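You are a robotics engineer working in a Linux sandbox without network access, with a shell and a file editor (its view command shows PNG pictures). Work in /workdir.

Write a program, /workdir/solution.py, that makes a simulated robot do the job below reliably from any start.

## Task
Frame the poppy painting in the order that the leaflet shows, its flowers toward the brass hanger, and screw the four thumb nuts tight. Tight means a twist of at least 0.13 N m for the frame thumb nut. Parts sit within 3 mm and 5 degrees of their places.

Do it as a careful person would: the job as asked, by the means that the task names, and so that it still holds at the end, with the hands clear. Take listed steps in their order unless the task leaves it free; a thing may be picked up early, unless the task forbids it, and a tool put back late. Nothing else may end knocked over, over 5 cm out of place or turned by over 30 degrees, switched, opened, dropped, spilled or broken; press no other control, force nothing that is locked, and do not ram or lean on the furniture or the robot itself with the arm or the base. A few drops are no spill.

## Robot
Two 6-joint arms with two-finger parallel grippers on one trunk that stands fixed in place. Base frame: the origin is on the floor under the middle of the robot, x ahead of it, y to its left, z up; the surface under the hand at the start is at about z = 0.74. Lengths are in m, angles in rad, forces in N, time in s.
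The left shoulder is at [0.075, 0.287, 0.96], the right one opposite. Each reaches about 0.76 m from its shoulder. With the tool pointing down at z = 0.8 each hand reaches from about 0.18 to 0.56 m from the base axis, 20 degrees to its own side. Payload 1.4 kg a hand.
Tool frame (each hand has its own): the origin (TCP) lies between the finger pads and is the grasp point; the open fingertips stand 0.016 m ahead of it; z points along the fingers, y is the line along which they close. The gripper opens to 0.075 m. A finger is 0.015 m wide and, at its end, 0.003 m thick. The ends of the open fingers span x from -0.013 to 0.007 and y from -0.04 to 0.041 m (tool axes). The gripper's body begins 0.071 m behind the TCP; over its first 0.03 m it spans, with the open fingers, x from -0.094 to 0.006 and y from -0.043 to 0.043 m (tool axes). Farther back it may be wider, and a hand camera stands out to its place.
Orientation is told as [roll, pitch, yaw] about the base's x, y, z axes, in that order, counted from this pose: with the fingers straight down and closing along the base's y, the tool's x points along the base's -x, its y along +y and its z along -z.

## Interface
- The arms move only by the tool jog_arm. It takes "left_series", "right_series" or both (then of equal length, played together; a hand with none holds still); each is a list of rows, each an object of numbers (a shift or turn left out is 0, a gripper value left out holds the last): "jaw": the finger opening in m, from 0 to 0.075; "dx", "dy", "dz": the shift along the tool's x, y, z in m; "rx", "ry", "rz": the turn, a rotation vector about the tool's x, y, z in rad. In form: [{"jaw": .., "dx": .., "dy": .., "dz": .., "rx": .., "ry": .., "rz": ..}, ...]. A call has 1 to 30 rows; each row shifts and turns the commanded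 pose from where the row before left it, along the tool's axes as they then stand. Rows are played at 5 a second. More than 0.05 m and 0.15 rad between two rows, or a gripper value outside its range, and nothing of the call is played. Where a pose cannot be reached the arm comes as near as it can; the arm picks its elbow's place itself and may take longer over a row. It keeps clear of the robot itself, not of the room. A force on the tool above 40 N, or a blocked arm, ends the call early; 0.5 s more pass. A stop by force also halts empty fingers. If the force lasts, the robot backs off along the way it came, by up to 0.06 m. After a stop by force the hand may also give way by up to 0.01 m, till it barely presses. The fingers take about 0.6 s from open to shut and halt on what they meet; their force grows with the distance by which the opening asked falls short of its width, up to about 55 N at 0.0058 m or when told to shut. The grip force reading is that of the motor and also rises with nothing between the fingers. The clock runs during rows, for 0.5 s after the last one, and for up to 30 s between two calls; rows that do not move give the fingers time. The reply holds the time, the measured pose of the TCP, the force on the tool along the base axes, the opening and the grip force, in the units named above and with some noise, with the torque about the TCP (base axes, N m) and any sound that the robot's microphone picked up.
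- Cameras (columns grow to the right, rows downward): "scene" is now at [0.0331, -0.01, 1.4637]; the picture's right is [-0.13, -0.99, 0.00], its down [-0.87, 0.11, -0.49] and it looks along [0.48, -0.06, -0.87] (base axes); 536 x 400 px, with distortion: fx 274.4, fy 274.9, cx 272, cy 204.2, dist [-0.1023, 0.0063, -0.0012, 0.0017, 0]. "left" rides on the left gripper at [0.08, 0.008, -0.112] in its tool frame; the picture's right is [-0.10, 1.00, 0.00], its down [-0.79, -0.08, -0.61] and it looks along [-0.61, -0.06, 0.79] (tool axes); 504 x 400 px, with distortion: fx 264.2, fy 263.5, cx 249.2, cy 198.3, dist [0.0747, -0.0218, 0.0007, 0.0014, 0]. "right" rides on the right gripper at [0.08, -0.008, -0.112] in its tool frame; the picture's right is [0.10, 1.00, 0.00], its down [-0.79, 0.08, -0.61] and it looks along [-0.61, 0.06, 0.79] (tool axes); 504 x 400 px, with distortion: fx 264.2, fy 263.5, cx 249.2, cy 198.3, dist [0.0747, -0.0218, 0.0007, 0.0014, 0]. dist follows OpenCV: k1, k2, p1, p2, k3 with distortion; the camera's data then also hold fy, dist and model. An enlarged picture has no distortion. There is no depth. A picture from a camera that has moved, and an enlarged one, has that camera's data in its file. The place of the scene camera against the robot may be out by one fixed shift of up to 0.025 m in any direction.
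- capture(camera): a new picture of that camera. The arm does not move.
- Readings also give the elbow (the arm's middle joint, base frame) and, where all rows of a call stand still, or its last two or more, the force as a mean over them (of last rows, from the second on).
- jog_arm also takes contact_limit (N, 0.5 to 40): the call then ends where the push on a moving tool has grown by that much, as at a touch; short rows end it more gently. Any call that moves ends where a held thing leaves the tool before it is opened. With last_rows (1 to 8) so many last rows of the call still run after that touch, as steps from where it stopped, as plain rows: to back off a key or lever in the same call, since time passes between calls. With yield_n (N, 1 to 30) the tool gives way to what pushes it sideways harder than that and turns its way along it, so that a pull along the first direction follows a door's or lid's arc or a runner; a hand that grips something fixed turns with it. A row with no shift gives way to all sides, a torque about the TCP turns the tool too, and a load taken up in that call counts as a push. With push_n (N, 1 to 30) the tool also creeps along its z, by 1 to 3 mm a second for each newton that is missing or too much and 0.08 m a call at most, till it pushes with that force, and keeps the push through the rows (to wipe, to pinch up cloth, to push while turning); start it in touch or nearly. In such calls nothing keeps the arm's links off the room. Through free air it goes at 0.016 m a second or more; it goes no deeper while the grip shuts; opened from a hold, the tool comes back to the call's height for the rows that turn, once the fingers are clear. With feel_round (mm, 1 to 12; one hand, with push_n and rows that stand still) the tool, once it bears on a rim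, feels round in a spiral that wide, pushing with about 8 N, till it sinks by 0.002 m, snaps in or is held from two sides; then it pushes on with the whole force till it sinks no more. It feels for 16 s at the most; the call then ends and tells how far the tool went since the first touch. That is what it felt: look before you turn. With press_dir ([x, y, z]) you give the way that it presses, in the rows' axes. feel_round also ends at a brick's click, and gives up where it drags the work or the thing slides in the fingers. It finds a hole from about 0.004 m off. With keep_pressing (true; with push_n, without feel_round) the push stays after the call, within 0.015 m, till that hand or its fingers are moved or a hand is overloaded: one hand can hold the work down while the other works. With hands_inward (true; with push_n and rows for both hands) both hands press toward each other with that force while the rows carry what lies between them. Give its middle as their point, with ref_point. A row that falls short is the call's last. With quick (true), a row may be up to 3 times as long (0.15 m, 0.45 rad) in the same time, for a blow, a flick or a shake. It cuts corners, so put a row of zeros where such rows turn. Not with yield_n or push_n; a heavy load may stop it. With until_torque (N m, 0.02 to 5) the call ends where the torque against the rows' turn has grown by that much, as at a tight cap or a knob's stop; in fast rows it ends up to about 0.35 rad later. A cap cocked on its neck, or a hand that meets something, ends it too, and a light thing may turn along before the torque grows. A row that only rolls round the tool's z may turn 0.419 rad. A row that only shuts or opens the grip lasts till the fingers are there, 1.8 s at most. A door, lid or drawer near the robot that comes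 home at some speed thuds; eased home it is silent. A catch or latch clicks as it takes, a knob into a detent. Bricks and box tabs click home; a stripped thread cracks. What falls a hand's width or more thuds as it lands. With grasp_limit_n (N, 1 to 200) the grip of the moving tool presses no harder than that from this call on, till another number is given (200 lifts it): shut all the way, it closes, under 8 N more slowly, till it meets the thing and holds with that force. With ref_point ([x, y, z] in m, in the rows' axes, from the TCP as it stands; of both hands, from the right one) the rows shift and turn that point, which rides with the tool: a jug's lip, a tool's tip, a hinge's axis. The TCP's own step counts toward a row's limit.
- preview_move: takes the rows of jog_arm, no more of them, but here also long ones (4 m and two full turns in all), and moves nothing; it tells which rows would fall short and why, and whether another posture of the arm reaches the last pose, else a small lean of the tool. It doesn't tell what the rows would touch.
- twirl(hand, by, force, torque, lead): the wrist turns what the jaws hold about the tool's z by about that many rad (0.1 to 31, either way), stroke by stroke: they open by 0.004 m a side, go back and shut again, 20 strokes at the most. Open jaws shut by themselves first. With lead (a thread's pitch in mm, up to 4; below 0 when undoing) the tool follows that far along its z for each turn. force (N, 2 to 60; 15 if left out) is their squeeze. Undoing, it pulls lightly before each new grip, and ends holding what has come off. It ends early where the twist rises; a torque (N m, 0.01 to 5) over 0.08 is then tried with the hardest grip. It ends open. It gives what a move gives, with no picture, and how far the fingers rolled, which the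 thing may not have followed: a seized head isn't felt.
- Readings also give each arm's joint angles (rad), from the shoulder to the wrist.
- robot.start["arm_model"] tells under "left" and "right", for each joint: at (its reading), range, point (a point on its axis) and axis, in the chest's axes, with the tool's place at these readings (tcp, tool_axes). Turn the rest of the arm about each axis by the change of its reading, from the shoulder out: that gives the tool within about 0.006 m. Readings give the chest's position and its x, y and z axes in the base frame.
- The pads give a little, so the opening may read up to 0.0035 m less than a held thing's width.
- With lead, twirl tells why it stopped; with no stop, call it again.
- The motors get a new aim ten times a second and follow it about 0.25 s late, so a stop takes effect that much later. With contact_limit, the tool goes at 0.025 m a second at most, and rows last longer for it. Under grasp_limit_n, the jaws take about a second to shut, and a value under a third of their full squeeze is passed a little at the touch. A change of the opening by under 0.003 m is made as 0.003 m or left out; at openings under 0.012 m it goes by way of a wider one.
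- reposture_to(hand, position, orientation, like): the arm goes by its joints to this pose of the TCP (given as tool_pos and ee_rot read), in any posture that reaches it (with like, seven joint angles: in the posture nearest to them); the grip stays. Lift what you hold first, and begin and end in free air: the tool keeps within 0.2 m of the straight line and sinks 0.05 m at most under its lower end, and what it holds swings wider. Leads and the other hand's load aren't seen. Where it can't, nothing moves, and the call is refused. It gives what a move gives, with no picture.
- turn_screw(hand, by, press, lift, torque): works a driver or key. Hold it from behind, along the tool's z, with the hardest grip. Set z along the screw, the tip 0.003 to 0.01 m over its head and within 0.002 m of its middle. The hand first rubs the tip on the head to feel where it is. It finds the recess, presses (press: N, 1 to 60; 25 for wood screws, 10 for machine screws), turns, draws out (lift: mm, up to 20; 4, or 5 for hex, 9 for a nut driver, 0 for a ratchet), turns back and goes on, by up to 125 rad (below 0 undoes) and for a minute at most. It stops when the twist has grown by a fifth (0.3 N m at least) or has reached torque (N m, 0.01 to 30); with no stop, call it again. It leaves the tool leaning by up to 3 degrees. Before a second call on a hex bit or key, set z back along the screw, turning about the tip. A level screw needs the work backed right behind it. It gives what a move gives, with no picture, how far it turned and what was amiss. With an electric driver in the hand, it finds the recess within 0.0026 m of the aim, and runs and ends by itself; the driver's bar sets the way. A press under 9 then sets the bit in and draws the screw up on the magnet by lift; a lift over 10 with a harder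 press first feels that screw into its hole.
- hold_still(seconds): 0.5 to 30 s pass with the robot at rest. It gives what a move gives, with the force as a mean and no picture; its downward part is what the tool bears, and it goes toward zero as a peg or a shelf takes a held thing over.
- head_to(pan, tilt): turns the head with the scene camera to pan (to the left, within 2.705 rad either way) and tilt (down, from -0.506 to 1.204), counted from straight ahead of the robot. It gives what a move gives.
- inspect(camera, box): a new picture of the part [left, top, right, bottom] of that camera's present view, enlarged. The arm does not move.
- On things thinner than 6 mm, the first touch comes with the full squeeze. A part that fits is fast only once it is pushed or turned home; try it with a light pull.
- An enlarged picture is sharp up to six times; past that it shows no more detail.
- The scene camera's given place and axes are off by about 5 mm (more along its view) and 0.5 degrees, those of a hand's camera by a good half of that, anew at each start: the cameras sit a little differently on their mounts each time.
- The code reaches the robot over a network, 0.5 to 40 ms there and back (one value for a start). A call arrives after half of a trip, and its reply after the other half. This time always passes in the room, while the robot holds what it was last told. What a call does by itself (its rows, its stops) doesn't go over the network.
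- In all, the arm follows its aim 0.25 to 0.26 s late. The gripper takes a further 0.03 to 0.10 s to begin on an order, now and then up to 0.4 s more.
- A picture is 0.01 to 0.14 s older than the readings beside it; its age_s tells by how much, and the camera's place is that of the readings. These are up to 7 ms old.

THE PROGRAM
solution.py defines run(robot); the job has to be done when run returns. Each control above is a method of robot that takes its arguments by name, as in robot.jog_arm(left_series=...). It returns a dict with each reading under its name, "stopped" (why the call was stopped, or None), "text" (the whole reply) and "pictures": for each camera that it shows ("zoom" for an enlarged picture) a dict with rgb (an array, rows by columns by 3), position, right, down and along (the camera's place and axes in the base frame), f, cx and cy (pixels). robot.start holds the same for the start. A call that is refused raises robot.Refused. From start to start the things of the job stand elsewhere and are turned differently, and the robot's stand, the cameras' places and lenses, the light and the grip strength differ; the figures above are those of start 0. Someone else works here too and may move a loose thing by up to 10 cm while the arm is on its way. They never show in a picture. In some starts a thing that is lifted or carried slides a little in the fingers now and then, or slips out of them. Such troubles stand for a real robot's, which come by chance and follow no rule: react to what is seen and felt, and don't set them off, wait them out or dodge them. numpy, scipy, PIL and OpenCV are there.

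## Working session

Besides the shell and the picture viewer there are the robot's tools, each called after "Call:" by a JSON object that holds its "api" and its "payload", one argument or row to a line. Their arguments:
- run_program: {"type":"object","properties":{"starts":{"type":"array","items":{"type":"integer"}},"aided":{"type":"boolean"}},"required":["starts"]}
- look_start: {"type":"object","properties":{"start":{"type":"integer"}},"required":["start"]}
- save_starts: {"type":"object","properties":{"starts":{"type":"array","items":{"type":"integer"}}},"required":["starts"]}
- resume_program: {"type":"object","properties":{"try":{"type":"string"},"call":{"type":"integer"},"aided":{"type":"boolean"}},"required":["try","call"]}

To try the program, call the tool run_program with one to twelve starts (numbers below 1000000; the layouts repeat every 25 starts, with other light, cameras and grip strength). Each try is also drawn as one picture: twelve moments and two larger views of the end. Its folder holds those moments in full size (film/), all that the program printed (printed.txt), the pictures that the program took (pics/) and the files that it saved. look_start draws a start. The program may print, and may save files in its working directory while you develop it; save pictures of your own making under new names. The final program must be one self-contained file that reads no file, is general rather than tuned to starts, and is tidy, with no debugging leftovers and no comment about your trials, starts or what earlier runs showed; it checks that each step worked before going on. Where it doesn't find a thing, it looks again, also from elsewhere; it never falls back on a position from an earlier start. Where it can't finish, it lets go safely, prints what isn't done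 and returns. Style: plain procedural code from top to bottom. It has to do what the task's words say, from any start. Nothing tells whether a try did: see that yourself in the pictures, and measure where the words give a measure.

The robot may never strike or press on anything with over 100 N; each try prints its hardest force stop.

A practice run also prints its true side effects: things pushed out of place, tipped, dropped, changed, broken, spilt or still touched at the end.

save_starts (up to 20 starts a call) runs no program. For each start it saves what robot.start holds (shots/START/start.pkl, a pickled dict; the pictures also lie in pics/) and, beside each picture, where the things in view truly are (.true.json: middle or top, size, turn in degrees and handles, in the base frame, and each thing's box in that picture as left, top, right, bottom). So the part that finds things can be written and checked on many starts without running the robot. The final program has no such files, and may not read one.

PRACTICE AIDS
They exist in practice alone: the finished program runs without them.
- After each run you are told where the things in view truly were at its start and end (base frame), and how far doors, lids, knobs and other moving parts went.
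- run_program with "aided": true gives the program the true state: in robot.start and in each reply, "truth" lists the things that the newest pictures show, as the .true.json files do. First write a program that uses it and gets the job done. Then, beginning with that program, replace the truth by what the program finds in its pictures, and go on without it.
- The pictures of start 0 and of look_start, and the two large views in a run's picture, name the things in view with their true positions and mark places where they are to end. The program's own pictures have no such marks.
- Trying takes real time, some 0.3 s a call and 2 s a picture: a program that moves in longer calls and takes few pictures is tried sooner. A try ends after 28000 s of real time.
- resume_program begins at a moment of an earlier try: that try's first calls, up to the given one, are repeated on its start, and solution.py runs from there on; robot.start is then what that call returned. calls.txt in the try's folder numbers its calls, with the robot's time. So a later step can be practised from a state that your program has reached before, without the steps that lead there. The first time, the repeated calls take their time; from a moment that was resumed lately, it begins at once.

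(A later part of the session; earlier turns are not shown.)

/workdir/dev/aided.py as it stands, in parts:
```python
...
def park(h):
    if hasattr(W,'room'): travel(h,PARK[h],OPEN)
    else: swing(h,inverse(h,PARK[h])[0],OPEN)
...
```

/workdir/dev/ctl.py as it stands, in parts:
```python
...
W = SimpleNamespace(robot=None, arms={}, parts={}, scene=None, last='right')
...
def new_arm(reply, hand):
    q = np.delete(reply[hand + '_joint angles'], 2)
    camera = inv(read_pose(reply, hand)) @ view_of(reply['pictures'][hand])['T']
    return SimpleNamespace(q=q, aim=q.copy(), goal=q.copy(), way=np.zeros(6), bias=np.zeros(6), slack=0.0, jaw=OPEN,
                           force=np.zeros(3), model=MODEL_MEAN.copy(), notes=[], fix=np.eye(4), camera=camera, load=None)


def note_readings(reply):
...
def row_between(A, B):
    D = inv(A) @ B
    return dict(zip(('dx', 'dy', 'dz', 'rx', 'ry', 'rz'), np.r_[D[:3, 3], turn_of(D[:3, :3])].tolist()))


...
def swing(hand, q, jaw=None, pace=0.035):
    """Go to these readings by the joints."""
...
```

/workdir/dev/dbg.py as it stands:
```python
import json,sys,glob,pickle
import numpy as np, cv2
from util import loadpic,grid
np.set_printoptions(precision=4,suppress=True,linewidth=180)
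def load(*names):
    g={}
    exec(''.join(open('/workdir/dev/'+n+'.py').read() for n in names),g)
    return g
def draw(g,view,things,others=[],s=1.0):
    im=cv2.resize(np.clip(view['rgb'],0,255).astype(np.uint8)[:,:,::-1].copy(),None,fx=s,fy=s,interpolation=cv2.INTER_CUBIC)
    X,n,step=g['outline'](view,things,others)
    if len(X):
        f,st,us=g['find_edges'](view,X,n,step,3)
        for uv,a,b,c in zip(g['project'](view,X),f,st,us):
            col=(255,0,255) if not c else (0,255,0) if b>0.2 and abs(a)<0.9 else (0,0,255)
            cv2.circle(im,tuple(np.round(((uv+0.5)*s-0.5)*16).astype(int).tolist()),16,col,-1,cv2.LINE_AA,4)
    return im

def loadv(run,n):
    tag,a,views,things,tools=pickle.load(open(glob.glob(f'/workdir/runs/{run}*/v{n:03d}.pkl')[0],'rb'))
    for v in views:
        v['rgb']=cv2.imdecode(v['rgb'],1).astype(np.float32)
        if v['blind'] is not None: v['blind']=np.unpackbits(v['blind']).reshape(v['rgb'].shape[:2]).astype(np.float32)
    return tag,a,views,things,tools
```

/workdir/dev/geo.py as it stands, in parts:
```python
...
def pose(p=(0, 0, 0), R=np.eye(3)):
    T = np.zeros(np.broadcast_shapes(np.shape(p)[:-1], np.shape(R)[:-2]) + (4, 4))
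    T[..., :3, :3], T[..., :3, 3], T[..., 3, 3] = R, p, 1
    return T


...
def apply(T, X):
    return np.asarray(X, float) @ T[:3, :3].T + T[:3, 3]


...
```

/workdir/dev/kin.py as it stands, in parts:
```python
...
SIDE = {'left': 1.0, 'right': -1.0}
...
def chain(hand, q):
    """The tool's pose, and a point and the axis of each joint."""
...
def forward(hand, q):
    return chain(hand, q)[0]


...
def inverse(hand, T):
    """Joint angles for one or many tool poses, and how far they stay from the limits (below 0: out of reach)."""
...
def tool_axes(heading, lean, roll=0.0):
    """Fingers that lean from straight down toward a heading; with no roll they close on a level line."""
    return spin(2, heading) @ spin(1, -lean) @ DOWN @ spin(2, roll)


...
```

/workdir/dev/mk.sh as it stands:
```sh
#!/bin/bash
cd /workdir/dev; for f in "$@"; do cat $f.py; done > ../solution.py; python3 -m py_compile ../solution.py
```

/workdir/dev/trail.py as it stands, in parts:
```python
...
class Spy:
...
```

Call:
{"api": "run_program", "payload": {
  "starts": [24,5,13,21],
  "aided": true
}}

```text
start 24: the program ran to its end; ended at 317 s after 259 calls; force stops 0; side effects: none; picture: runs/023_start24/film.png
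truly, at the start (base frame, m): frame back middle [0.494, -0.022, 0.763], turned -89.0 degrees; poppy painting middle [0.518, -0.281, 0.755], turned -91.0 degrees; red window mount middle [0.325, 0.062, 0.755], turned -88.0 degrees; cream window mount middle [0.33, -0.32, 0.755], turned -94.0 degrees; gilt slip middle [0.303, -0.121, 0.755], turned -76.0 degrees; acrylic pane middle [0.278, 0.232, 0.755], turned -88.0 degrees; walnut frame middle [0.537, 0.26, 0.746], turned -59.0 degrees; frame thumb nut middle [0.57, -0.169, 0.746], turned 73.0 degrees; frame thumb nut middle [0.525, -0.398, 0.746], turned 31.0 degrees; frame thumb nut middle [0.633, -0.003, 0.746], turned -169.0 degrees; frame thumb nut middle [0.441, -0.397, 0.746], turned -45.0 degrees; sheet rest middle [0.33, -0.32, 0.747], turned -94.0 degrees; sheet rest middle [0.278, 0.232, 0.747], turned -88.0 degrees; sheet rest middle [0.303, -0.121, 0.747], turned -76.0 degrees; sheet rest middle [0.518, -0.281, 0.747], turned -91.0 degrees; sheet rest middle [0.325, 0.062, 0.747], turned -88.0 degrees
truly, at the end (base frame, m): frame back middle [0.496, -0.021, 0.763], turned -89.0 degrees; poppy painting middle [0.485, -0.022, 0.749], turned -89.0 degrees; red window mount middle [0.485, -0.022, 0.752], turned -89.0 degrees; cream window mount middle [0.485, -0.021, 0.755], turned -89.0 degrees; gilt slip middle [0.484, -0.021, 0.758], turned -89.0 degrees; acrylic pane middle [0.485, -0.021, 0.761], turned -89.0 degrees; walnut frame middle [0.484, -0.022, 0.769], turned -89.0 degrees; frame thumb nut middle [0.57, -0.169, 0.746], turned 73.0 degrees; frame thumb nut middle [0.525, -0.398, 0.746], turned 31.0 degrees; frame thumb nut middle [0.633, -0.003, 0.746], turned -169.0 degrees; frame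 thumb nut middle [0.441, -0.397, 0.746], turned -45.0 degrees; red tube middle [0.313, -0.539, 0.748], turned -5.0 degrees; sheet rest middle [0.278, 0.231, 0.747], turned -87.0 degrees; white box right front ear middle [0.278, -0.652, 0.741], turned to -0.0 degrees (shut 90.0, open 0.0); sheet rest middle [0.33, -0.32, 0.747], turned -94.0 degrees; white box inner wall middle [0.383, -0.6, 0.741], turned to -0.0 degrees (shut 90.0, open 0.0)
truly, parts that move: white box inner wall turns from 90 (shut) to 0 (open) degrees: -0 at the start, -0 to -0 on the way, -0 at the end; white box wall top turns from 90 (shut) to 0 (open) degrees: -0 at the start, -0 to -0 on the way, -0 at the end; white box right front ear turns from 90 (shut) to 0 (open) degrees: -0 at the start, -0 to -0 on the way, -0 at the end

start 5: the program ran to its end; ended at 345 s after 260 calls; force stops 0; side effects: none; picture: runs/023_start5/film.png
truly, at the start (base frame, m): frame back middle [0.52, 0.101, 0.763], turned -96.0 degrees; poppy painting middle [0.491, -0.17, 0.755], turned -89.0 degrees; red window mount middle [0.33, 0.156, 0.755], turned -98.0 degrees; cream window mount middle [0.336, -0.22, 0.755], turned -89.0 degrees; gilt slip middle [0.336, -0.026, 0.755], turned -89.0 degrees; acrylic pane middle [0.335, 0.351, 0.755], turned -89.0 degrees; walnut frame middle [0.552, 0.381, 0.746], turned -22.0 degrees; frame thumb nut middle [0.598, -0.038, 0.746], turned -45.0 degrees; frame thumb nut middle [0.613, -0.25, 0.746], turned 163.0 degrees; frame thumb nut middle [0.486, -0.379, 0.746], turned 118.0 degrees; frame thumb nut middle [0.527, -0.3, 0.746], turned -100.0 degrees; sheet rest middle [0.33, 0.156, 0.747], turned -98.0 degrees; red tube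 middle [0.363, -0.439, 0.748], turned -5.0 degrees; sheet rest middle [0.335, 0.351, 0.747], turned -89.0 degrees; white box right front ear middle [0.328, -0.551, 0.741], turned to -0.0 degrees (shut 90.0, open 0.0); sheet rest middle [0.336, -0.026, 0.747], turned -89.0 degrees
truly, at the end (base frame, m): frame back middle [0.523, 0.103, 0.763], turned -95.0 degrees; poppy painting middle [0.511, 0.104, 0.749], turned -95.0 degrees; red window mount middle [0.511, 0.103, 0.752], turned -95.0 degrees; cream window mount middle [0.511, 0.103, 0.755], turned -95.0 degrees; gilt slip middle [0.51, 0.104, 0.758], turned -95.0 degrees; acrylic pane middle [0.511, 0.105, 0.761], turned -95.0 degrees; walnut frame middle [0.55, 0.376, 0.746], turned -22.0 degrees; frame thumb nut middle [0.598, -0.038, 0.746], turned -45.0 degrees; frame thumb nut middle [0.613, -0.25, 0.746], turned 163.0 degrees; frame thumb nut middle [0.486, -0.379, 0.746], turned 118.0 degrees; frame thumb nut middle [0.527, -0.3, 0.746], turned -100.0 degrees; sheet rest middle [0.334, 0.351, 0.747], turned -89.0 degrees; white box right front ear middle [0.328, -0.551, 0.741], turned to -0.0 degrees (shut 90.0, open 0.0); red tube middle [0.363, -0.439, 0.748], turned -5.0 degrees; white box right side middle [0.328, -0.653, 0.741], turned to -0.0 degrees (shut 90.0, open 0.0); sheet rest middle [0.33, 0.156, 0.747], turned -98.0 degrees
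truly, parts that move: white box right front ear turns from 90 (shut) to 0 (open) degrees: -0 at the start, -0 to -0 on the way, -0 at the end; white box inner wall turns from 90 (shut) to 0 (open) degrees: -0 at the start, -0 to -0 on the way, -0 at the end; white box wall top turns from 90 (shut) to 0 (open) degrees: -0 at the start, -0 to -0 on the way, -0 at the end; white box right side turns from 90 (shut) to 0 (open) degrees: -0 at the start, -0 to -0 on the way, -0 at the end; white box front wall turns from 90 (shut) to 0 (open) degrees: -0 at the start, -0 to -0 on the way, -0 at the end

start 13: the program ran to its end; ended at 338 s after 272 calls; force stops 0; side effects: none; picture: runs/023_start13/film.png
truly, at the start (base frame, m): frame back middle [0.496, -0.032, 0.763], turned -89.0 degrees; poppy painting middle [0.481, -0.251, 0.755], turned -88.0 degrees; red window mount middle [0.298, 0.064, 0.755], turned -92.0 degrees; cream window mount middle [0.275, -0.347, 0.755], turned -90.0 degrees; gilt slip middle [0.291, -0.134, 0.755], turned -83.0 degrees; acrylic pane middle [0.329, 0.294, 0.755], turned -82.0 degrees; walnut frame middle [0.546, 0.212, 0.746], turned 178.0 degrees; frame thumb nut middle [0.389, -0.275, 0.746], turned -167.0 degrees; frame thumb nut middle [0.557, -0.392, 0.746], turned 46.0 degrees; frame thumb nut middle [0.64, -0.356, 0.746], turned 160.0 degrees; frame thumb nut middle [0.678, -0.29, 0.746], turned -23.0 degrees; sheet rest middle [0.329, 0.294, 0.747], turned -82.0 degrees; red tube middle [0.313, -0.539, 0.748], turned -5.0 degrees; sheet rest middle [0.275, -0.347, 0.747], turned -90.0 degrees; white box right front ear middle [0.278, -0.652, 0.741], turned to -0.0 degrees (shut 90.0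, open 0.0); white box inner wall middle [0.383, -0.6, 0.741], turned to -0.0 degrees (shut 90.0, open 0.0)
truly, at the end (base frame, m): frame back middle [0.499, -0.031, 0.763], turned -89.0 degrees; poppy painting middle [0.488, -0.031, 0.749], turned -89.0 degrees; red window mount middle [0.488, -0.031, 0.752], turned -89.0 degrees; cream window mount middle [0.487, -0.031, 0.755], turned 91.0 degrees; gilt slip middle [0.487, -0.032, 0.758], turned -89.0 degrees; acrylic pane middle [0.486, -0.031, 0.761], turned -89.0 degrees; walnut frame middle [0.486, -0.032, 0.769], turned 91.0 degrees; frame thumb nut middle [0.389, -0.275, 0.746], turned -167.0 degrees; frame thumb nut middle [0.557, -0.392, 0.746], turned 46.0 degrees; frame thumb nut middle [0.64, -0.356, 0.746], turned 160.0 degrees; frame thumb nut middle [0.678, -0.29, 0.746], turned -23.0 degrees; red tube middle [0.313, -0.539, 0.748], turned -5.0 degrees; sheet rest middle [0.329, 0.292, 0.747], turned -81.0 degrees; sheet rest middle [0.275, -0.347, 0.747], turned -90.0 degrees; white box right front ear middle [0.278, -0.652, 0.741], turned to -0.0 degrees (shut 90.0, open 0.0); white box inner wall middle [0.383, -0.6, 0.741], turned to -0.0 degrees (shut 90.0, open 0.0)
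truly, parts that move: white box right front ear turns from 90 (shut) to 0 (open) degrees: -0 at the start, -0 to -0 on the way, -0 at the end; white box inner wall turns from 90 (shut) to 0 (open) degrees: -0 at the start, -0 to -0 on the way, -0 at the end; white box wall top turns from 90 (shut) to 0 (open) degrees: -0 at the start, -0 to -0 on the way, -0 at the end

start 21: the program ran to its end; ended at 361 s after 261 calls; force stops 0; side effects: none; picture: runs/023_start21/film.png
truly, at the start (base frame, m): frame back middle [0.426, 0.019, 0.763], turned -89.0 degrees; poppy painting middle [0.405, -0.189, 0.755], turned -103.0 degrees; red window mount middle [0.249, 0.116, 0.755], turned -92.0 degrees; cream window mount middle [0.244, -0.275, 0.755], turned -85.0 degrees; gilt slip middle [0.241, -0.073, 0.755], turned -81.0 degrees; acrylic pane middle [0.271, 0.288, 0.755], turned -95.0 degrees; walnut frame middle [0.472, 0.314, 0.746], turned 21.0 degrees; frame thumb nut middle [0.438, -0.337, 0.746], turned -154.0 degrees; frame thumb nut middle [0.57, -0.051, 0.746], turned -82.0 degrees; frame thumb nut middle [0.653, -0.285, 0.746], turned -125.0 degrees; frame thumb nut middle [0.334, -0.422, 0.746], turned 151.0 degrees; sheet rest middle [0.249, 0.116, 0.747], turned -92.0 degrees; sheet rest middle [0.241, -0.073, 0.747], turned -81.0 degrees; sheet rest middle [0.271, 0.288, 0.747], turned -95.0 degrees; sheet rest middle [0.405, -0.189, 0.747], turned -103.0 degrees; sheet rest middle [0.244, -0.275, 0.747], turned -85.0 degrees
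truly, at the end (base frame, m): frame back middle [0.427, 0.024, 0.763], turned -89.0 degrees; poppy painting middle [0.415, 0.024, 0.749], turned -89.0 degrees; red window mount middle [0.414, 0.024, 0.752], turned -89.0 degrees; cream window mount middle [0.416, 0.024, 0.755], turned 91.0 degrees; gilt slip middle [0.413, 0.024, 0.761], turned -90.0 degrees; acrylic pane middle [0.407, 0.037, 0.766], turned -92.0 degrees; walnut frame middle [0.414, 0.024, 0.773], turned -89.0 degrees; frame thumb nut middle [0.438, -0.337, 0.746], turned -154.0 degrees; frame thumb nut middle [0.57, -0.051, 0.746], turned -82.0 degrees; frame thumb nut middle [0.653, -0.285, 0.746], turned -125.0 degrees; frame thumb nut middle [0.334, -0.422, 0.746], turned 151.0 degrees; red tube middle [0.263, -0.489, 0.748], turned -5.0 degrees; sheet rest middle [0.27, 0.285, 0.747], turned -97.0 degrees; white box right front ear middle [0.228, -0.602, 0.741], turned to -0.0 degrees (shut 90.0, open 0.0); white box inner wall middle [0.333, -0.55, 0.741], turned to -0.0 degrees (shut 90.0, open 0.0); white box wall top middle [0.333, -0.576, 0.741], turned to -0.0 degrees (shut 90.0, open 0.0)
truly, parts that move: white box right front ear turns from 90 (shut) to 0 (open) degrees: -0 at the start, -0 to -0 on the way, -0 at the end; white box inner wall turns from 90 (shut) to 0 (open) degrees: -0 at the start, -0 to -0 on the way, -0 at the end; white box wall top turns from 90 (shut) to 0 (open) degrees: -0 at the start, -0 to -0 on the way, -0 at the end; white box front wall turns from 90 (shut) to 0 (open) degrees: -0 at the start, -0 to -0 on the way, -0 at the end
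```

```bash
cd /workdir/runs; for s in 24 5 13 21; do echo == $s; grep -E "WAY|HELD|SEAT|NUDGE|nipped|closed|load|stopped|tops| over " 023_start$s/trail.txt | cut -c1-170 | sed 's/^\[\([0-9]*\) [^]]*\]/\1/' | grep -v "^[0-9]* over" ; done; echo; for s in 24 5 13 21; do grep -c "\] over" 023_start$s/trail.txt; done
```

```text
== 24
30 WAY painting right 1.0 1 [38. 33. 44. 22.] 0.0 
39 nipped 0.0066 0.012375427518080608 23.9 [-0.7 -1.2  2.6] 
42 closed 0.0022 26.6 [-0.6 -0.9 -1.6] 
45 load [ 0.  0.  0. -0. -0.  0.] 
46 HELD True 
69 SEAT painting [ 0.65 -0.48  0.62 -1.08 -0.33  1.  ] over [-1.65 -0.52 -0.35 -1.48] high [0.7  0.63 0.53 0.6 ] 
71 WAY red right 1.0 1 [] 0.007640122440170118 
79 HELD True 
99 SEAT red [ 1.08  0.49  5.82 73.26 -0.35  2.57] over [-2.28 -1.49 -0.12 -0.51] high [ 0.32  5.84 11.31  5.8 ] 
101 NUDGE red right 2 0.006015072975838596 1.14 
113 SEAT red [-1.16  0.12 -2.22  6.79  3.46  0.32] over [ 0.16 -1.12 -2.17 -0.88] high [-2.73 -2.41 -1.71 -2.03] 
115 WAY cream right 1.0 1 [] 0.007640122440170118 
123 HELD True 
145 SEAT cream [ 0.62  0.17 -0.07 -5.4  -5.93  7.9 ] over [-1.62 -1.17 -0.39 -0.83] high [ 0.34  0.26 -0.47 -0.39] 
147 WAY gilt right 1.0 1 [] 0.007640122440170118 
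155 HELD True 
175 SEAT gilt [ 0.79  0.32 -0.34 -4.79  3.13  5.48] over [-1.8  -1.32 -0.21 -0.68] high [ 0.02 -0.51 -0.7  -0.17] 
177 WAY pane right 1.0 2 [38. 14. 44. 22.] 0.0 
186 nipped 0.0077 0.011375427518080608 32.8 [0.2 0.5 2.6] 
189 closed 0.0019 26.1 [0.6 1.3 0.8] 
192 load [ -1.98  -0.25  -1.14  -7.35 -12.45  10.63] 
193 HELD True 
222 SEAT pane [-0.26  0.1   0.02  0.98  0.35  3.66] over [-0.74 -1.1  -1.26 -0.9 ] high [-0.06 -0.    0.09  0.04] 
224 WAY frame left 1.0 1 [] 0.007640122440170118 
233 HELD True 
250 tops [38.69 38.31 37.81 38.2 ] 
256 SEAT frame [ -1.07   0.99   1.53   3.16  -0.47 -11.98] over [ 0.06 -1.99 -2.07 -0.01] high [1.29 1.56 1.77 1.51] 
== 5
30 WAY painting right 1.0 1 [44. 27. 38. 18.] 0.0 
39 nipped 0.0118 0.014588265297684887 6.5 [ 1.8 -1.   1.3] 
42 closed 0.0022 27.2 [-0.3  0.2  0.2] 
45 load [-0.85 -1.39  2.07 34.48  5.43 11.32] 
46 HELD True 
75 SEAT painting [ 0.7  -0.92  0.6  -4.17 -2.22  4.  ] over [-1.7  -0.08 -0.3  -1.92] high [0.91 0.72 0.28 0.47] 
77 WAY red left 1.0 1 [] 0.007640122440170118 
86 HELD True 
104 SEAT red [ 2.19  0.25  5.93 80.34 -4.7  -7.83] over [-3.43 -1.26  0.95 -0.75] high [-0.1   6.19 11.95  5.67] 
106 NUDGE red left 2 0.007396893143844725 1.14 
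118 SEAT red [ -0.99   0.92  -2.38 -14.09 -23.52   8.91] over [-0.02 -1.94 -2.   -0.1 ] high [-1.32 -1.09 -3.44 -3.67] 
120 WAY cream left 1.0 1 [] 0.09707963267948964 
128 HELD True 
148 SEAT cream [ 0.61  0.49 -0.36  1.51  1.13 -2.42] over [-1.61 -1.49 -0.39 -0.52] high [-0.48 -0.42 -0.25 -0.3 ] 
150 WAY gilt left 1.0 1 [] 0.007640122440170118 
158 HELD True 
176 SEAT gilt [-0.85 -0.55  0.19 -0.96  9.77 -4.21] over [-0.15 -0.45 -1.85 -1.55] high [ 0.26 -0.35  0.12  0.73] 
178 WAY pane right 0.983479915352419 2 [38. 14. 44. 14.] 0.0 
189 nipped 0.0118 0.011375427518080608 9.5 [ 3.9  6.5 -1. ] 
192 closed 0.0018 26.5 [1.9 2.1 1.5] 
195 load [ 2.96  0.86 -0.61 -8.4  -6.35 13.65] 
196 HELD True 
225 SEAT pane [-0.21  0.33  0.24  2.55 -1.73  1.94] over [-0.79 -1.33 -1.21 -0.67] high [0.05 0.33 0.43 0.14] 
227 WAY frame left 1.0 1 [] 0.007640122440170118 
235 stopped left why=stopped in row 5 (left hand): the held thing left the tool; the commanded pose is now the measured one
236 HELD False 
251 tops [38.37 38.17 37.92 38.12] 
257 SEAT frame [ 11.7    1.82 -14.27 -37.11  51.63  25.05] over [-12.77  -2.91  10.62   0.73] high [-11.49 -17.11 -17.06 -11.43] 
== 13
30 WAY painting right 1.0 1 [44. 33. 44. 18.] 0.0 
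39 nipped 0.0116 0.014588265297684887 6.5 [0.5 0.3 1.9] 
42 closed 0.002 27.3 [ 1.5 -0.1 -2.8] 
45 load [  0.58   3.37  -0.78 -13.29  -7.47 -16.77] 
46 HELD True 
72 SEAT painting [ 0.51 -0.59  0.59 -2.53 -3.45  2.06] over [-1.51 -0.41 -0.49 -1.6 ] high [0.78 0.78 0.4  0.4 ] 
74 WAY red right 1.0 1 [] 0.007640122440170118 
82 HELD True 
102 SEAT red [  0.65   0.61   1.6    0.93 -32.3    3.36] over [-1.65 -1.64 -0.35 -0.42] high [ 1.53  3.37  1.67 -0.18] 
104 WAY cream right 1.0 3 [] 0.007640122440170118 
113 HELD True 
134 SEAT cream [ 0.09  0.05 -0.38  5.4   6.17  1.33] over [-1.09 -1.05 -0.91 -0.96] high [ 0.02 -0.05 -0.79 -0.72] 
136 WAY gilt right 1.0 1 [] 0.007640122440170118 
144 HELD True 
162 SEAT gilt [ 1.23  0.11  2.04 31.26 -0.14  4.22] over [-2.27 -1.11  0.19 -0.89] high [-0.3   2.05  4.39  2.04] 
164 NUDGE gilt right 2 0.006424772882127903 1.14 
176 SEAT gilt [ 0.84  0.41 -1.48 17.59 -1.29  2.88] over [-1.86 -1.41 -0.17 -0.59] high [-2.8  -1.41 -0.16 -1.55] 
178 WAY pane right 1.0 2 [33. 14. 44. 22.] 0.0 
187 nipped 0.0067 0.009792891118370128 36.7 [-0.4  0.4  3.4] 
190 closed 0.0017 28.9 [-1.2  0.6  1. ] 
193 load [ 1.05 -0.65 -0.56 -8.29 -5.41 -1.78] 
194 HELD True 
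217 SEAT pane [  6.87  -2.3    8.06  26.53  29.59 -32.22] over [-7.94  1.25  5.81 -3.35] high [ 6.07  6.43 10.05  9.68] 
219 NUDGE pane right 2 0.013537601825101313 1.14 
231 SEAT pane [ 0.25  2.41  2.34  0.34 33.05  0.14] over [-1.25 -3.44 -0.75  1.38] high [2.31 0.52 2.36 4.16] 
233 NUDGE pane right 3 0.007391523476107063 0.9646072360158418 
243 SEAT pane [ 0.6  -0.79  0.27 -2.09  2.47 -3.06] over [-1.6  -0.21 -0.4  -1.79] high [0.43 0.14 0.12 0.41] 
245 WAY frame left 1.0 3 [] 0.04471975511965976 
254 HELD True 
263 tops [37.25 36.89 37.46 37.82] 
269 SEAT frame [-1.78 -1.3   1.77 -0.22  2.52 -7.22] over [ 0.78  0.29 -2.79 -2.3 ] high [1.75 1.91 1.78 1.63] 
== 21
30 WAY painting right 1.0 2 [38. 22. 44. 18.] 0.0 
39 nipped 0.0063 0.012375427518080608 39.3 [ 0.6 -0.5  2.8] 
42 closed 0.0021 29.2 [-1.6  1.4  0.5] 
45 load [-0.1  -1.02 -0.32 17.63 -4.82 24.04] 
46 HELD True 
75 SEAT painting [  0.82   1.75   8.73   1.   144.92 -11.82] over [-1.83 -3.33 -0.18  0.17] high [ 8.65  0.75  8.8  16.7 ] 
77 NUDGE painting right 3 0.007052093304964843 1.0930654744765307 
89 SEAT painting [ 0.13 -0.13  0.16 -2.04 -2.6   3.61] over [-1.13 -0.87 -0.87 -1.13] high [0.31 0.3  0.01 0.02] 
91 WAY red left 1.0 3 [] 0.007640122440170118 
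100 HELD True 
118 SEAT red [-0.34 -0.58  0.58 -3.93  6.09 -1.89] over [-0.66 -0.42 -1.34 -1.59] high [0.88 0.25 0.29 0.92] 
120 WAY cream right 1.0 3 [] 0.007640122440170118 
129 HELD True 
150 SEAT cream [  0.24   0.42  -1.33  -0.57 -16.72  -0.69] over [-1.24 -1.43 -0.76 -0.59] high [-1.38 -2.25 -1.29 -0.42] 
152 WAY gilt left 1.0 3 [] 0.007640122440170118 
161 HELD True 
183 SEAT gilt [ -0.08  -2.17   0.3   -3.53 -36.19 -13.08] over [-0.93  1.12 -1.09 -3.21] high [ 0.57  2.29  0.04 -1.69] 
185 WAY pane right 1.0 2 [50. 14. 44. 22.] 0.15471975511965977 
195 nipped 0.0099 0.016301043111130523 18.4 [2.1 2.  1.9] 
198 closed 0.0015 29.6 [-0.2 -0.7  1.6] 
201 load [ -5.54  -1.75  -1.06 -23.62 -11.92  51.11] 
202 HELD True 
228 SEAT pane [-0.1  -0.07 -0.   -0.    0.    0.11] over [-0.9  -0.93 -1.1  -1.07] high [-0. -0. -0. -0.] 
230 WAY frame left 1.0 1 [] 0.007640122440170118 
239 HELD True 
252 tops [36.11 36.46 36.53 36.18] 
258 SEAT frame [ -1.62  -2.05   4.92  -9.92 -38.9    3.98] over [ 0.62  1.01 -2.62 -3.1 ] high [5.66 7.05 4.17 2.78] 

24
22
19
22
```

```bash
cd /workdir/runs && f() { sed 's/^\[\([0-9]*\) [^]]*\]/\1/' | sed 's/back \[0.*//' | cut -c1-150; }; sed -n '/WAY red/,/WAY cream/p' 023_start24/trail.txt | grep -E "step|TRUE|over|jaw|grip|refit red" | f; echo; sed -n '/WAY gilt/,/WAY frame/p' 023_start21/trail.txt | grep -E "step|TRUE|\] over|jaw|grip|SEAT|snap" | f;  sed -n '/WAY frame/,/HELD/p' 023_start5/trail.txt | f
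```

```text
73 refit red [-0.05 -0.1  -0.    0.    0.   -0.41] share=0.9834 count=178 pic=26
76 at grip [ 0.13 -0.33 -0.59  3.96 -1.32  0.03] 
77 jaw 0.0194 11.6 
79 refit red [ -0.68   0.09  -0.88  -1.75 -20.41   0.76] share=0.6609 count=123 pic=29
81 refit red [ 0.43  0.03  0.75 -0.78 21.1   0.77] share=0.5625 count=132 pic=33
83 refit red [ 0.07  0.09 -0.1   0.11  2.21 -0.99] share=0.661 count=161 pic=35
83 over red [ 0.75  1.95 -0.57  0.41 -5.96  2.53] 
85 refit red [-0.02 -0.01  0.04  0.19 -0.03  0.68] share=0.6441 count=158 pic=37
85 over red [ 0.24 -1.26  0.06 -1.38 -4.13 -1.95] 
85 MARK red_over call 85 
86 step [-2.75 -0.24  2.98] [-0.1  2.1  1.5] 
87 TRUE red [0.482, -0.022, 0.766] yaw -89.0 tilt 7 [0.754, 0.778] in back [-0.26 -3.   26.  ] 
88 step [-1.66  0.75  3.03] [ 5.3  4.3 -0.5] 
89 TRUE red [0.483, -0.023, 0.765] yaw -89.0 tilt 7 [0.753, 0.776] in back [ 0.76 -2.02 25.  ] 
90 step [-1.76  0.79  5.31] [-9.2 -6.4  0.4] 
91 TRUE red [0.483, -0.023, 0.763] yaw -88.0 tilt 5 [0.756, 0.77] in back [ 0.76 -2.02 23.  ] 
92 step [0.89 0.78 4.85] [-5.9 -3.6  0.7] 
93 TRUE red [0.485, -0.022, 0.763] yaw -88.0 tilt 6 [0.755, 0.771] in back [-0.21  0.   23.  ] 
94 step [1.76 0.68 6.64] [4.6 2.5 2. ] 
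95 TRUE red [0.485, -0.023, 0.759] yaw -88.0 tilt 5 [0.751, 0.767] in back [ 0.79 -0.02 19.  ] 
99 refit red [  0.32  -1.15   5.82 -73.32  -1.31   3.52] share=0.5859 count=326 pic=40
99 SEAT red [ 1.08  0.49  5.82 73.26 -0.35  2.57] over [-2.28 -1.49 -0.12 -0.51] high [ 0.32  5.84 11.31  5.8 ] 
100 TRUE red [0.485, -0.023, 0.759] yaw -88.0 tilt 5 [0.751, 0.766] in back [ 0.79 -0.02 19.  ] 
113 refit red [-0.04  1.26 -2.22 -6.71 -3.62  0.49] share=0.6121 count=202 pic=49
113 SEAT red [-1.16  0.12 -2.22  6.79  3.46  0.32] over [ 0.16 -1.12 -2.17 -0.88] high [-2.73 -2.41 -1.71 -2.03] 
114 TRUE red [0.485, -0.023, 0.752] yaw -89.0 tilt 0 [0.751, 0.754] in back [ 0.79 -0.02 12.  ] 

158 at grip [ 0.57  0.78  0.17 -1.81 -3.88  7.87] 
159 jaw 0.0105 13.4 
165 over gilt [ -1.7   -1.4   -3.59  -3.2  -12.7    2.45] 
167 over gilt [ 1.92 -0.23  2.01  9.59 -9.12 10.14] 
169 over gilt [ -0.75  -0.82  -2.16 -13.63  -4.76  -2.06] 
170 step [-3.61 -1.9  -2.59] [ 0.5 -1.1  2.1] 
171 TRUE gilt [0.418, 0.023, 0.768] yaw -90.0 tilt 7 [0.757, 0.779] in back [ 0.84  2.98 28.  ] 
172 step [-2.44 -0.16 -4.77] [ 1.5 -3.3 -0.5] 
173 TRUE gilt [0.416, 0.025, 0.766] yaw -90.0 tilt 6 [0.757, 0.776] in back [-1.19  1.02 26.  ] 
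174 step [-3.79 -1.16  0.1 ] [-6.7  4.8  0. ] 
175 TRUE gilt [0.417, 0.022, 0.768] yaw -90.0 tilt 4 [0.763, 0.774] in back [ 1.83  1.97 28.  ] 
176 step [-0.54 -1.73 -3.77] [ 6.9 -3.5 -2. ] 
177 TRUE gilt [0.414, 0.022, 0.766] yaw -89.0 tilt 3 [0.759, 0.772] in back [ 1.77 -1.03 26.  ] 
178 step [2.33 0.07 3.45] [ 1.3 -1.7 -0.1] 
179 TRUE gilt [0.413, 0.025, 0.767] yaw -90.0 tilt 3 [0.761, 0.772] in back [-1.24 -1.98 27.  ] 
183 SEAT gilt [ -0.08  -2.17   0.3   -3.53 -36.19 -13.08] over [-0.93  1.12 -1.09 -3.21] high [ 0.57  2.29  0.04 -1.69] 
184 TRUE gilt [0.413, 0.024, 0.762] yaw -90.0 tilt 3 [0.757, 0.766] in back [-0.24 -2.   22.  ] 
185 snap seat  pic=88
196 TRUE pane [0.273, 0.308, 0.758] yaw -94.0 tilt 7 [0.748, 0.768] in back [-286.64 -137.02   18.  ] 
199 TRUE pane [0.273, 0.298, 0.765] yaw -94.0 tilt 17 [0.741, 0.788] in back [-276.65 -137.19   25.  ] 
202 TRUE sheet rest [0.27, 0.285, 0.747] yaw -97.0 tilt 0 [0.74, 0.754] 
208 over pane [-2.43  1.78  0.69  9.07  7.39  6.54] 
211 over pane [-1.72  0.29  1.    4.13  3.91  0.06] 
212 step [-3.8   3.52 -1.3 ] [-4.1  1.7  1.3] 
213 TRUE pane [0.409, 0.028, 0.795] yaw -91.0 tilt 19 [0.766, 0.825] in back [-4.31 -5.93 55.  ] 
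214 step [-3.11  2.84 -1.01] [ 0.2  0.9 -1. ] 
215 TRUE pane [0.408, 0.028, 0.795] yaw -91.0 tilt 19 [0.766, 0.824] in back [-4.33 -6.93 55.  ] 
216 step [-1.7  -0.65 -0.71] [-4.3  0.4  1.2] 
217 TRUE pane [0.415, 0.03, 0.793] yaw -90.0 tilt 19 [0.766, 0.82] in back [-6.21  0.11 53.  ] 
218 step [ 5.76  4.1  -2.29] [ 3.  -0.9 -3.7] 
219 TRUE pane [0.411, 0.038, 0.789] yaw -89.0 tilt 19 [0.763, 0.815] in back [-14.28  -3.75  49.  ] 
220 step [ 6.    4.07 -1.52] [ 5.  -1.  -2.7] 
221 TRUE pane [0.41, 0.038, 0.789] yaw -89.0 tilt 19 [0.763, 0.815] in back [-14.29  -4.75  49.  ] 
224 TRUE pane [0.407, 0.038, 0.766] yaw -92.0 tilt 2 [0.763, 0.769] in back [-14.35  -7.75  26.  ] 
228 SEAT pane [-0.1  -0.07 -0.   -0.    0.    0.11] over [-0.9  -0.93 -1.1  -1.07] high [-0. -0. -0. -0.] 
229 TRUE pane [0.407, 0.038, 0.766] yaw -92.0 tilt 2 [0.763, 0.769] in back [-14.35  -7.75  26.  ] 
230 snap seat  pic=106
227 WAY frame left 1.0 1 [] 0.007640122440170118 
227 travel right [ 190. -470. 1000.] lift=0.0 room=0.002 margin=0.3149
228 travel left [527.22 324.14 804.59] lift=0.0 room=0.002 margin=0.5311
230 locate left share=0.3977 count=175 off=[ 0.78 -1.61 -0.65 -2.29 17.04 16.44] pic=105
230 refit frame [ 4.64  1.46  0.   -0.   -0.   -3.48] share=0.5691 count=107 pic=106
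230 locate left share=0.8122 count=149 off=[ 1.77  0.7  -1.68 -2.2  -3.26 -0.89] pic=107
232 locate left share=0.75 count=114 off=[ 0.05 -0.35  0.9   0.71  1.55 -1.59] pic=108
233 at grip [ 1.65 -0.14  1.68  0.22 -7.19  1.34] 
234 jaw 0.0276 33.8 
235 stopped left why=stopped in row 5 (left hand): the held thing left the tool; the commanded pose is now the measured one
236 refit frame [ -0.17  -1.61  -2.13 -18.78   7.15  -5.97] share=0.1266 count=21 pic=109
236 HELD False 
```

```bash
cd /workdir/dev && cat > exp19.py <<'E'
def run(robot):
    W.robot=robot=Spy(robot); W.arms={h:new_arm(robot.start,h) for h in SIDE}; log=[]
    for h in SIDE: park(h)
    for x,y,z,hd,lean,roll in [(0.33,0.26,0.87,0,0.1,0),(0.42,0.22,0.86,0,0.2,0),(0.52,0.2,0.86,0.3,0.3,0),(0.6,0.25,0.87,-0.2,0.7,0),(0.42,0.2,0.87,-0.3,1.0,1.5),(0.36,0.2,0.87,1.2,0.3,0),(0.5,0.25,0.87,-1.0,0.4,0)]:
        q0={h:inverse(h,pose([x,y*SIDE[h],z],tool_axes(hd*SIDE[h],lean,roll*SIDE[h])))[0] for h in SIDE}
        sg=np.array([1,1,-1,-1,1,1])
        for h in SIDE: swing(h,q0[h]-0.03*sg)
        for off,n in [(0.02,4),(0.025,2),(0.03,2),(0.025,2),(0.02,2),(0.015,2),(0.01,2),(0.005,2),(0,2),(-0.005,2),(-0.015,2),(-0.03,3),(-0.012,1),(-0.006,1),(0.0,1),(0.006,1),(0.006,3),(-0.02,1),(0.02,1),(-0.03,8),(0.03,8)]:
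            ser={}
            for h in SIDE:
                a=W.arms[h]; aims=[a.aim+(q0[h]+off*sg-a.aim)*k/n for k in range(n+1)]; P=[forward(h,q) for q in aims]
                ser[h+'_series']=[row_between(p,q) for p,q in zip(P,P[1:])]; a.aim=aims[-1]
            r=note_readings(robot.jog_arm(**ser))
            log.append({h:(W.arms[h].aim.copy(),W.arms[h].q.copy(),off,n,r[h+'_contact_force'],r[h+'_moment']) for h in SIDE})
        for h in SIDE: W.arms[h].goal=W.arms[h].aim.copy(); W.arms[h].bias[:]=0
    pickle.dump(log,open('log.pkl','wb'))
E
./mk.sh geo kin vis ctl plan act lay trail aided exp19
```

```text
(no output)
```

Call:
{"api": "run_program", "payload": {
  "starts": [46,49]
}}

```text
start 46: the program ran to its end; ended at 202 s after 163 calls; force stops 0; side effects: none; picture: runs/024_start46/film.png
truly, at the start (base frame, m): frame back middle [0.426, 0.019, 0.763], turned -89.0 degrees; poppy painting middle [0.405, -0.189, 0.755], turned -103.0 degrees; red window mount middle [0.249, 0.116, 0.755], turned -92.0 degrees; cream window mount middle [0.244, -0.275, 0.755], turned -85.0 degrees; gilt slip middle [0.241, -0.073, 0.755], turned -81.0 degrees; acrylic pane middle [0.271, 0.288, 0.755], turned -95.0 degrees; walnut frame middle [0.472, 0.314, 0.746], turned 21.0 degrees; frame thumb nut middle [0.438, -0.337, 0.746], turned -154.0 degrees; frame thumb nut middle [0.57, -0.051, 0.746], turned -82.0 degrees; frame thumb nut middle [0.653, -0.285, 0.746], turned -125.0 degrees; frame thumb nut middle [0.334, -0.422, 0.746], turned 151.0 degrees; sheet rest middle [0.405, -0.189, 0.747], turned -103.0 degrees; sheet rest middle [0.249, 0.116, 0.747], turned -92.0 degrees; sheet rest middle [0.244, -0.275, 0.747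], turned -85.0 degrees; sheet rest middle [0.241, -0.073, 0.747], turned -81.0 degrees; sheet rest middle [0.271, 0.288, 0.747], turned -95.0 degrees
truly, at the end (base frame, m): frame back middle [0.426, 0.019, 0.763], turned -89.0 degrees; poppy painting middle [0.405, -0.189, 0.755], turned -103.0 degrees; red window mount middle [0.249, 0.116, 0.755], turned -92.0 degrees; cream window mount middle [0.244, -0.275, 0.755], turned -85.0 degrees; gilt slip middle [0.241, -0.073, 0.755], turned -81.0 degrees; acrylic pane middle [0.271, 0.288, 0.755], turned -95.0 degrees; walnut frame middle [0.472, 0.314, 0.746], turned 21.0 degrees; frame thumb nut middle [0.438, -0.337, 0.746], turned -154.0 degrees; frame thumb nut middle [0.57, -0.051, 0.746], turned -82.0 degrees; frame thumb nut middle [0.653, -0.285, 0.746], turned -125.0 degrees; frame thumb nut middle [0.334, -0.422, 0.746], turned 151.0 degrees; sheet rest middle [0.405, -0.189, 0.747], turned -103.0 degrees; framing leaflet middle [0.707, 0.09, 0.873], turned -89.0 degrees; sheet rest middle [0.271, 0.288, 0.747], turned -95.0 degrees; sheet rest middle [0.244, -0.275, 0.747], turned -85.0 degrees; blue tin middle [0.398, -0.485, 0.749], turned 2.0 degrees
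truly, parts that move: white box inner wall turns from 90 (shut) to 0 (open) degrees: -0 at the start, -0 to -0 on the way, -0 at the end

start 49: the program ran to its end; ended at 205 s after 163 calls; force stops 0; side effects: none; picture: runs/024_start49/film.png
truly, at the start (base frame, m): frame back middle [0.494, -0.022, 0.763], turned -89.0 degrees; poppy painting middle [0.518, -0.281, 0.755], turned -91.0 degrees; red window mount middle [0.325, 0.062, 0.755], turned -88.0 degrees; cream window mount middle [0.33, -0.32, 0.755], turned -94.0 degrees; gilt slip middle [0.303, -0.121, 0.755], turned -76.0 degrees; acrylic pane middle [0.278, 0.232, 0.755], turned -88.0 degrees; walnut frame middle [0.537, 0.26, 0.746], turned -59.0 degrees; frame thumb nut middle [0.57, -0.169, 0.746], turned 73.0 degrees; frame thumb nut middle [0.525, -0.398, 0.746], turned 31.0 degrees; frame thumb nut middle [0.633, -0.003, 0.746], turned -169.0 degrees; frame thumb nut middle [0.441, -0.397, 0.746], turned -45.0 degrees; sheet rest middle [0.325, 0.062, 0.747], turned -88.0 degrees; red tube middle [0.313, -0.539, 0.748], turned -5.0 degrees; sheet rest middle [0.278, 0.232, 0.747], turned -88.0 degrees; white box right front ear middle [0.278, -0.652, 0.741], turned to -0.0 degrees (shut 90.0, open 0.0); white box inner wall middle [0.383, -0.6, 0.741], turned to -0.0 degrees (shut 90.0, open 0.0)
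truly, at the end (base frame, m): frame back middle [0.494, -0.022, 0.763], turned -89.0 degrees; poppy painting middle [0.518, -0.281, 0.755], turned -91.0 degrees; red window mount middle [0.325, 0.062, 0.755], turned -88.0 degrees; cream window mount middle [0.33, -0.32, 0.755], turned -94.0 degrees; gilt slip middle [0.303, -0.121, 0.755], turned -76.0 degrees; acrylic pane middle [0.278, 0.232, 0.755], turned -88.0 degrees; walnut frame middle [0.537, 0.26, 0.746], turned -59.0 degrees; frame thumb nut middle [0.57, -0.169, 0.746], turned 73.0 degrees; frame thumb nut middle [0.525, -0.398, 0.746], turned 31.0 degrees; frame thumb nut middle [0.633, -0.003, 0.746], turned -169.0 degrees; frame thumb nut middle [0.441, -0.397, 0.746], turned -45.0 degrees; sheet rest middle [0.518, -0.281, 0.747], turned -91.0 degrees; sheet rest middle [0.33, -0.32, 0.747], turned -94.0 degrees; sheet rest middle [0.278, 0.232, 0.747], turned -88.0 degrees; sheet rest middle [0.303, -0.121, 0.747], turned -76.0 degrees; sheet rest middle [0.325, 0.062, 0.747], turned -88.0 degrees
truly, parts that move: white box right front ear turns from 90 (shut) to 0 (open) degrees: -0 at the start, -0 to -0 on the way, -0 at the end; white box inner wall turns from 90 (shut) to 0 (open) degrees: -0 at the start, -0 to -0 on the way, -0 at the end
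```

```bash
cd /workdir/dev && cat > t12.py <<'E'
from dbg import *
g=load('geo','kin'); globals().update(g)
np.set_printoptions(precision=1)
sg=np.array([1,1,-1,-1,1,1])
def grav(hand,q):
    T, points, axes = chain(hand, q)
    weights = [((points[1] + points[2]) / 2, 12, 1), ((points[2] + points[3]) / 2, 10, 2), (points[4], 7, 3),(apply(T, [-0.03, 0, -0.1]), 7, 4)]
    torque = np.zeros(6)
    for place, weight, last in weights:
        arms = place - points[:last + 1]
        torque[:last + 1] += weight * (arms[:, 0] * axes[:last + 1, 1] - arms[:, 1] * axes[:last + 1, 0])
    return -torque
L=pickle.load(open('/workdir/runs/024_start46/log.pkl','rb'))
h='right'
for k in range(21,42):
    aim,q,off,n,F,M=L[k][h]; q0=aim-off*sg
    print(f'{off*1000:5.0f} {n}',(q-q0)*sg*1000,' lag',(aim-q)*sg*1000)
for run in ('46','49'):
  L=pickle.load(open(f'/workdir/runs/024_start{run}/log.pkl','rb'))
  for h in SIDE:
    print(run,h)
    for p in range(7):
        E=np.array([(r[h][0]-r[h][1])*sg for r in L[p*21:p*21+21]])*1000
        up=E[[1,2,20]].mean(0); dn=E[[10,11,19]].mean(0)
        print('half',(up-dn)/2,'mid',(up+dn)/2*sg,'grav',grav(h,L[p*21][h][1])[1:5])
E
python3 t12.py
```

```text
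   20 4 [15.4  9.8 13.   9.1 13.2 14.5]  lag [ 4.6 10.2  7.  10.9  6.8  5.5]
   25 2 [21.4 14.5 17.5 16.2 20.  15.2]  lag [ 3.6 10.5  7.5  8.8  5.   9.8]
   30 2 [22.3 17.7 19.7 20.8 20.7 18.8]  lag [ 7.7 12.3 10.3  9.2  9.3 11.2]
   25 2 [21.8 17.6 19.5 24.5 19.4 18.1]  lag [3.2 7.4 5.5 0.5 5.6 6.9]
   20 2 [19.  18.5 19.6 18.6 17.6 17.7]  lag [1.  1.5 0.4 1.4 2.4 2.3]
   15 2 [17.2 17.2 15.6 20.  18.4 17.9]  lag [-2.2 -2.2 -0.6 -5.  -3.4 -2.9]
   10 2 [14.5 17.6 16.  11.9 18.2 16.7]  lag [-4.5 -7.6 -6.  -1.9 -8.2 -6.7]
    5 2 [ 7.7 16.5  9.3 11.2 10.   9.4]  lag [ -2.7 -11.5  -4.3  -6.2  -5.   -4.4]
    0 2 [ 1.3  8.5 -1.   6.5  3.7  6.3]  lag [-1.3 -8.5  1.  -6.5 -3.7 -6.3]
   -5 2 [-0.5  3.5 -6.3  5.5  5.5  6.6]  lag [ -4.5  -8.5   1.3 -10.5 -10.5 -11.6]
  -15 2 [-12.5  -7.7 -15.9 -12.6  -8.4  -9.5]  lag [-2.5 -7.3  0.9 -2.4 -6.6 -5.5]
  -30 3 [-22.1 -19.3 -26.9 -20.8 -16.7 -18.7]  lag [ -7.9 -10.7  -3.1  -9.2 -13.3 -11.3]
  -12 1 [-14.4 -18.2 -25.8 -19.3 -13.3 -13.1]  lag [ 2.4  6.2 13.8  7.3  1.3  1.1]
   -6 1 [-11.1 -17.6 -14.3 -13.9 -12.2 -13.4]  lag [ 5.1 11.6  8.3  7.9  6.2  7.4]
    0 1 [  0.2 -16.1 -14.6  -2.1  -2.4  -0.8]  lag [-0.2 16.1 14.6  2.1  2.4  0.8]
    6 1 [ 1.8 -4.7 -4.5 -3.6 -2.9 -0.1]  lag [ 4.2 10.7 10.5  9.6  8.9  6.1]
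    6 3 [ 1.3 -4.3 -3.  -3.3 -4.6 -0.6]  lag [ 4.7 10.3  9.   9.3 10.6  6.6]
  -20 1 [-17.7  -9.6 -22.7  -6.  -16.8 -12.8]  lag [ -2.3 -10.4   2.7 -14.   -3.2  -7.2]
   20 1 [13.3  8.1 19.1  9.6 13.4  7.2]  lag [ 6.7 11.9  0.9 10.4  6.6 12.8]
  -30 8 [-26.4 -19.  -22.6 -26.  -20.  -24.9]  lag [ -3.6 -11.   -7.4  -4.  -10.   -5.1]
   30 8 [22.3 13.9 17.5 24.5 16.3 20.5]  lag [ 7.7 16.1 12.5  5.5 13.7  9.5]
46 left
half [5.8 8.4 7.1 8.5 9.8 9. ] mid [ 1.  -0.9  0.1 -2.1  2.9  0.2] grav [-5.8 -4.4 -0.1 -0. ]
half [ 6.  11.7  4.9 11.4  9.9  9.7] mid [ 2.  -0.2 -2.7 -0.2  1.3 -0.2] grav [-8.  -4.6 -0.2  0. ]
half [ 5.  14.7  6.7  8.8  8.6  6.8] mid [ 1.1  0.5 -3.3 -0.4 -0.  -0.4] grav [-10.4  -5.   -0.3   0. ]
half [ 4.7 15.9  5.8 11.8  5.5  7.4] mid [ 1.6  0.4 -5.9  0.2  1.1 -0.2] grav [-10.4  -5.4  -0.9  -0. ]
half [4.3 8.6 6.5 9.5 6.6 5.8] mid [-0.7 -3.1 -0.9  5.5 -0.5 -1.2] grav [-4.6 -3.5 -1.2  0.1]
half [ 4.9  8.2  5.6 10.   9.2  7.3] mid [ 1.2  1.6 -6.8  6.8  1.7  0.6] grav [-6.4 -4.4 -0.   0. ]
half [ 5.7 14.   9.1  6.8  9.7  7.1] mid [  1.6   2.1 -10.3   8.9   0.9  -0.3] grav [-9.3 -4.9 -0.3 -0.1]
46 right
half [ 4.3  9.5  7.9  6.6 10.5  8. ] mid [ 0.5 -1.6 -0.3 -2.8 -0.1  1.6] grav [-5.8 -4.4 -0.1 -0. ]
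half [ 5.5 11.3  6.6  6.5  9.6  8.7] mid [ 0.8  1.6 -3.4 -1.3 -0.3  1.4] grav [-8.1 -4.7 -0.2  0. ]
half [ 3.4 14.6  5.6  7.6  7.1  7.2] mid [ 0.9  3.1 -8.3  4.   0.7 -0.5] grav [-10.4  -5.   -0.3   0. ]
half [ 4.1 15.2  4.3 11.7  9.2 11. ] mid [-1.5 -0.1 -4.6  1.5 -3.5 -0.6] grav [-10.4  -5.4  -0.9  -0. ]
half [ 3.3 10.   6.5  9.3  6.5  9.6] mid [-0.5 -2.8 -4.7  8.2  0.4  2.3] grav [-4.6 -3.6 -1.2  0.1]
half [ 2.6 10.6  5.9  7.2  6.1  6.1] mid [-1.1  1.9 -7.5  7.1  0.7 -1. ] grav [-6.4 -4.4 -0.   0. ]
half [ 3.1 11.8  4.5 11.1  7.6  7. ] mid [  0.5   3.4 -13.2   9.8  -2.7  -0.8] grav [-9.4 -4.9 -0.3 -0.1]
49 left
half [5.  8.  7.1 7.  8.4 7.9] mid [ 0.7 -2.2 -2.2  1.4 -0.4  1.9] grav [-5.8 -4.4 -0.1 -0. ]
half [ 5.2 10.4  6.8  7.3  9.9  8.8] mid [-0.3  0.6 -3.7 -0.4 -1.9  0.5] grav [-8.1 -4.7 -0.2  0. ]
half [ 3.9 13.9  4.3  5.1  8.5  6.3] mid [-0.4  0.3 -6.7  2.5 -0.8  0.6] grav [-10.4  -5.   -0.3   0. ]
half [ 4.3 16.3  9.4  9.1  9.1  9.3] mid [-0.   1.5 -8.4  4.  -2.4  1.6] grav [-10.4  -5.4  -0.9  -0. ]
half [ 4.7 12.5  9.1 11.   9.5  9.6] mid [ 2.  -6.1 -3.8 10.   3.2  1.3] grav [-4.6 -3.6 -1.2  0.1]
half [1.9 9.7 6.3 8.8 7.8 6.1] mid [  0.2   2.6 -10.5   9.5  -1.9   0.1] grav [-6.4 -4.4 -0.   0. ]
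half [ 4.9 14.7  7.9  8.5 10.7  8.7] mid [  0.8   3.1 -14.4  10.6  -0.3   0.4] grav [-9.3 -4.9 -0.3 -0.1]
49 right
half [5.2 9.2 7.7 7.4 9.7 8. ] mid [-2.  -1.9 -1.8  0.4  0.  -1.1] grav [-5.8 -4.4 -0.1 -0. ]
half [ 6.  12.6  7.5  6.7  9.   8.9] mid [-1.8  0.8 -4.3  1.2 -1.7 -0.2] grav [-8.  -4.7 -0.2  0. ]
half [ 3.9 14.7  5.4 10.8  8.6  6.7] mid [-1.4  1.7 -5.2  1.9 -0.6 -0.2] grav [-10.4  -5.   -0.3   0. ]
half [ 4.5 15.5  6.3 10.4  8.5  7.1] mid [-1.7  0.6 -5.3  4.  -1.  -0.8] grav [-10.4  -5.4  -0.9  -0. ]
half [3.3 9.7 6.8 8.5 4.6 7.8] mid [-4.5 -7.2 -2.7 10.6 -3.  -2.1] grav [-4.6 -3.6 -1.2  0.1]
half [ 4.2 12.   8.1  9.1  8.9  7.7] mid [-2.2  0.9 -6.4  6.4  0.3 -3.1] grav [-6.4 -4.4 -0.   0. ]
half [ 4.9 14.8  5.9  7.9  9.9  7.8] mid [-1.3  1.  -9.1  9.4 -0.8 -2.3] grav [-9.4 -4.9 -0.3 -0.1]
```

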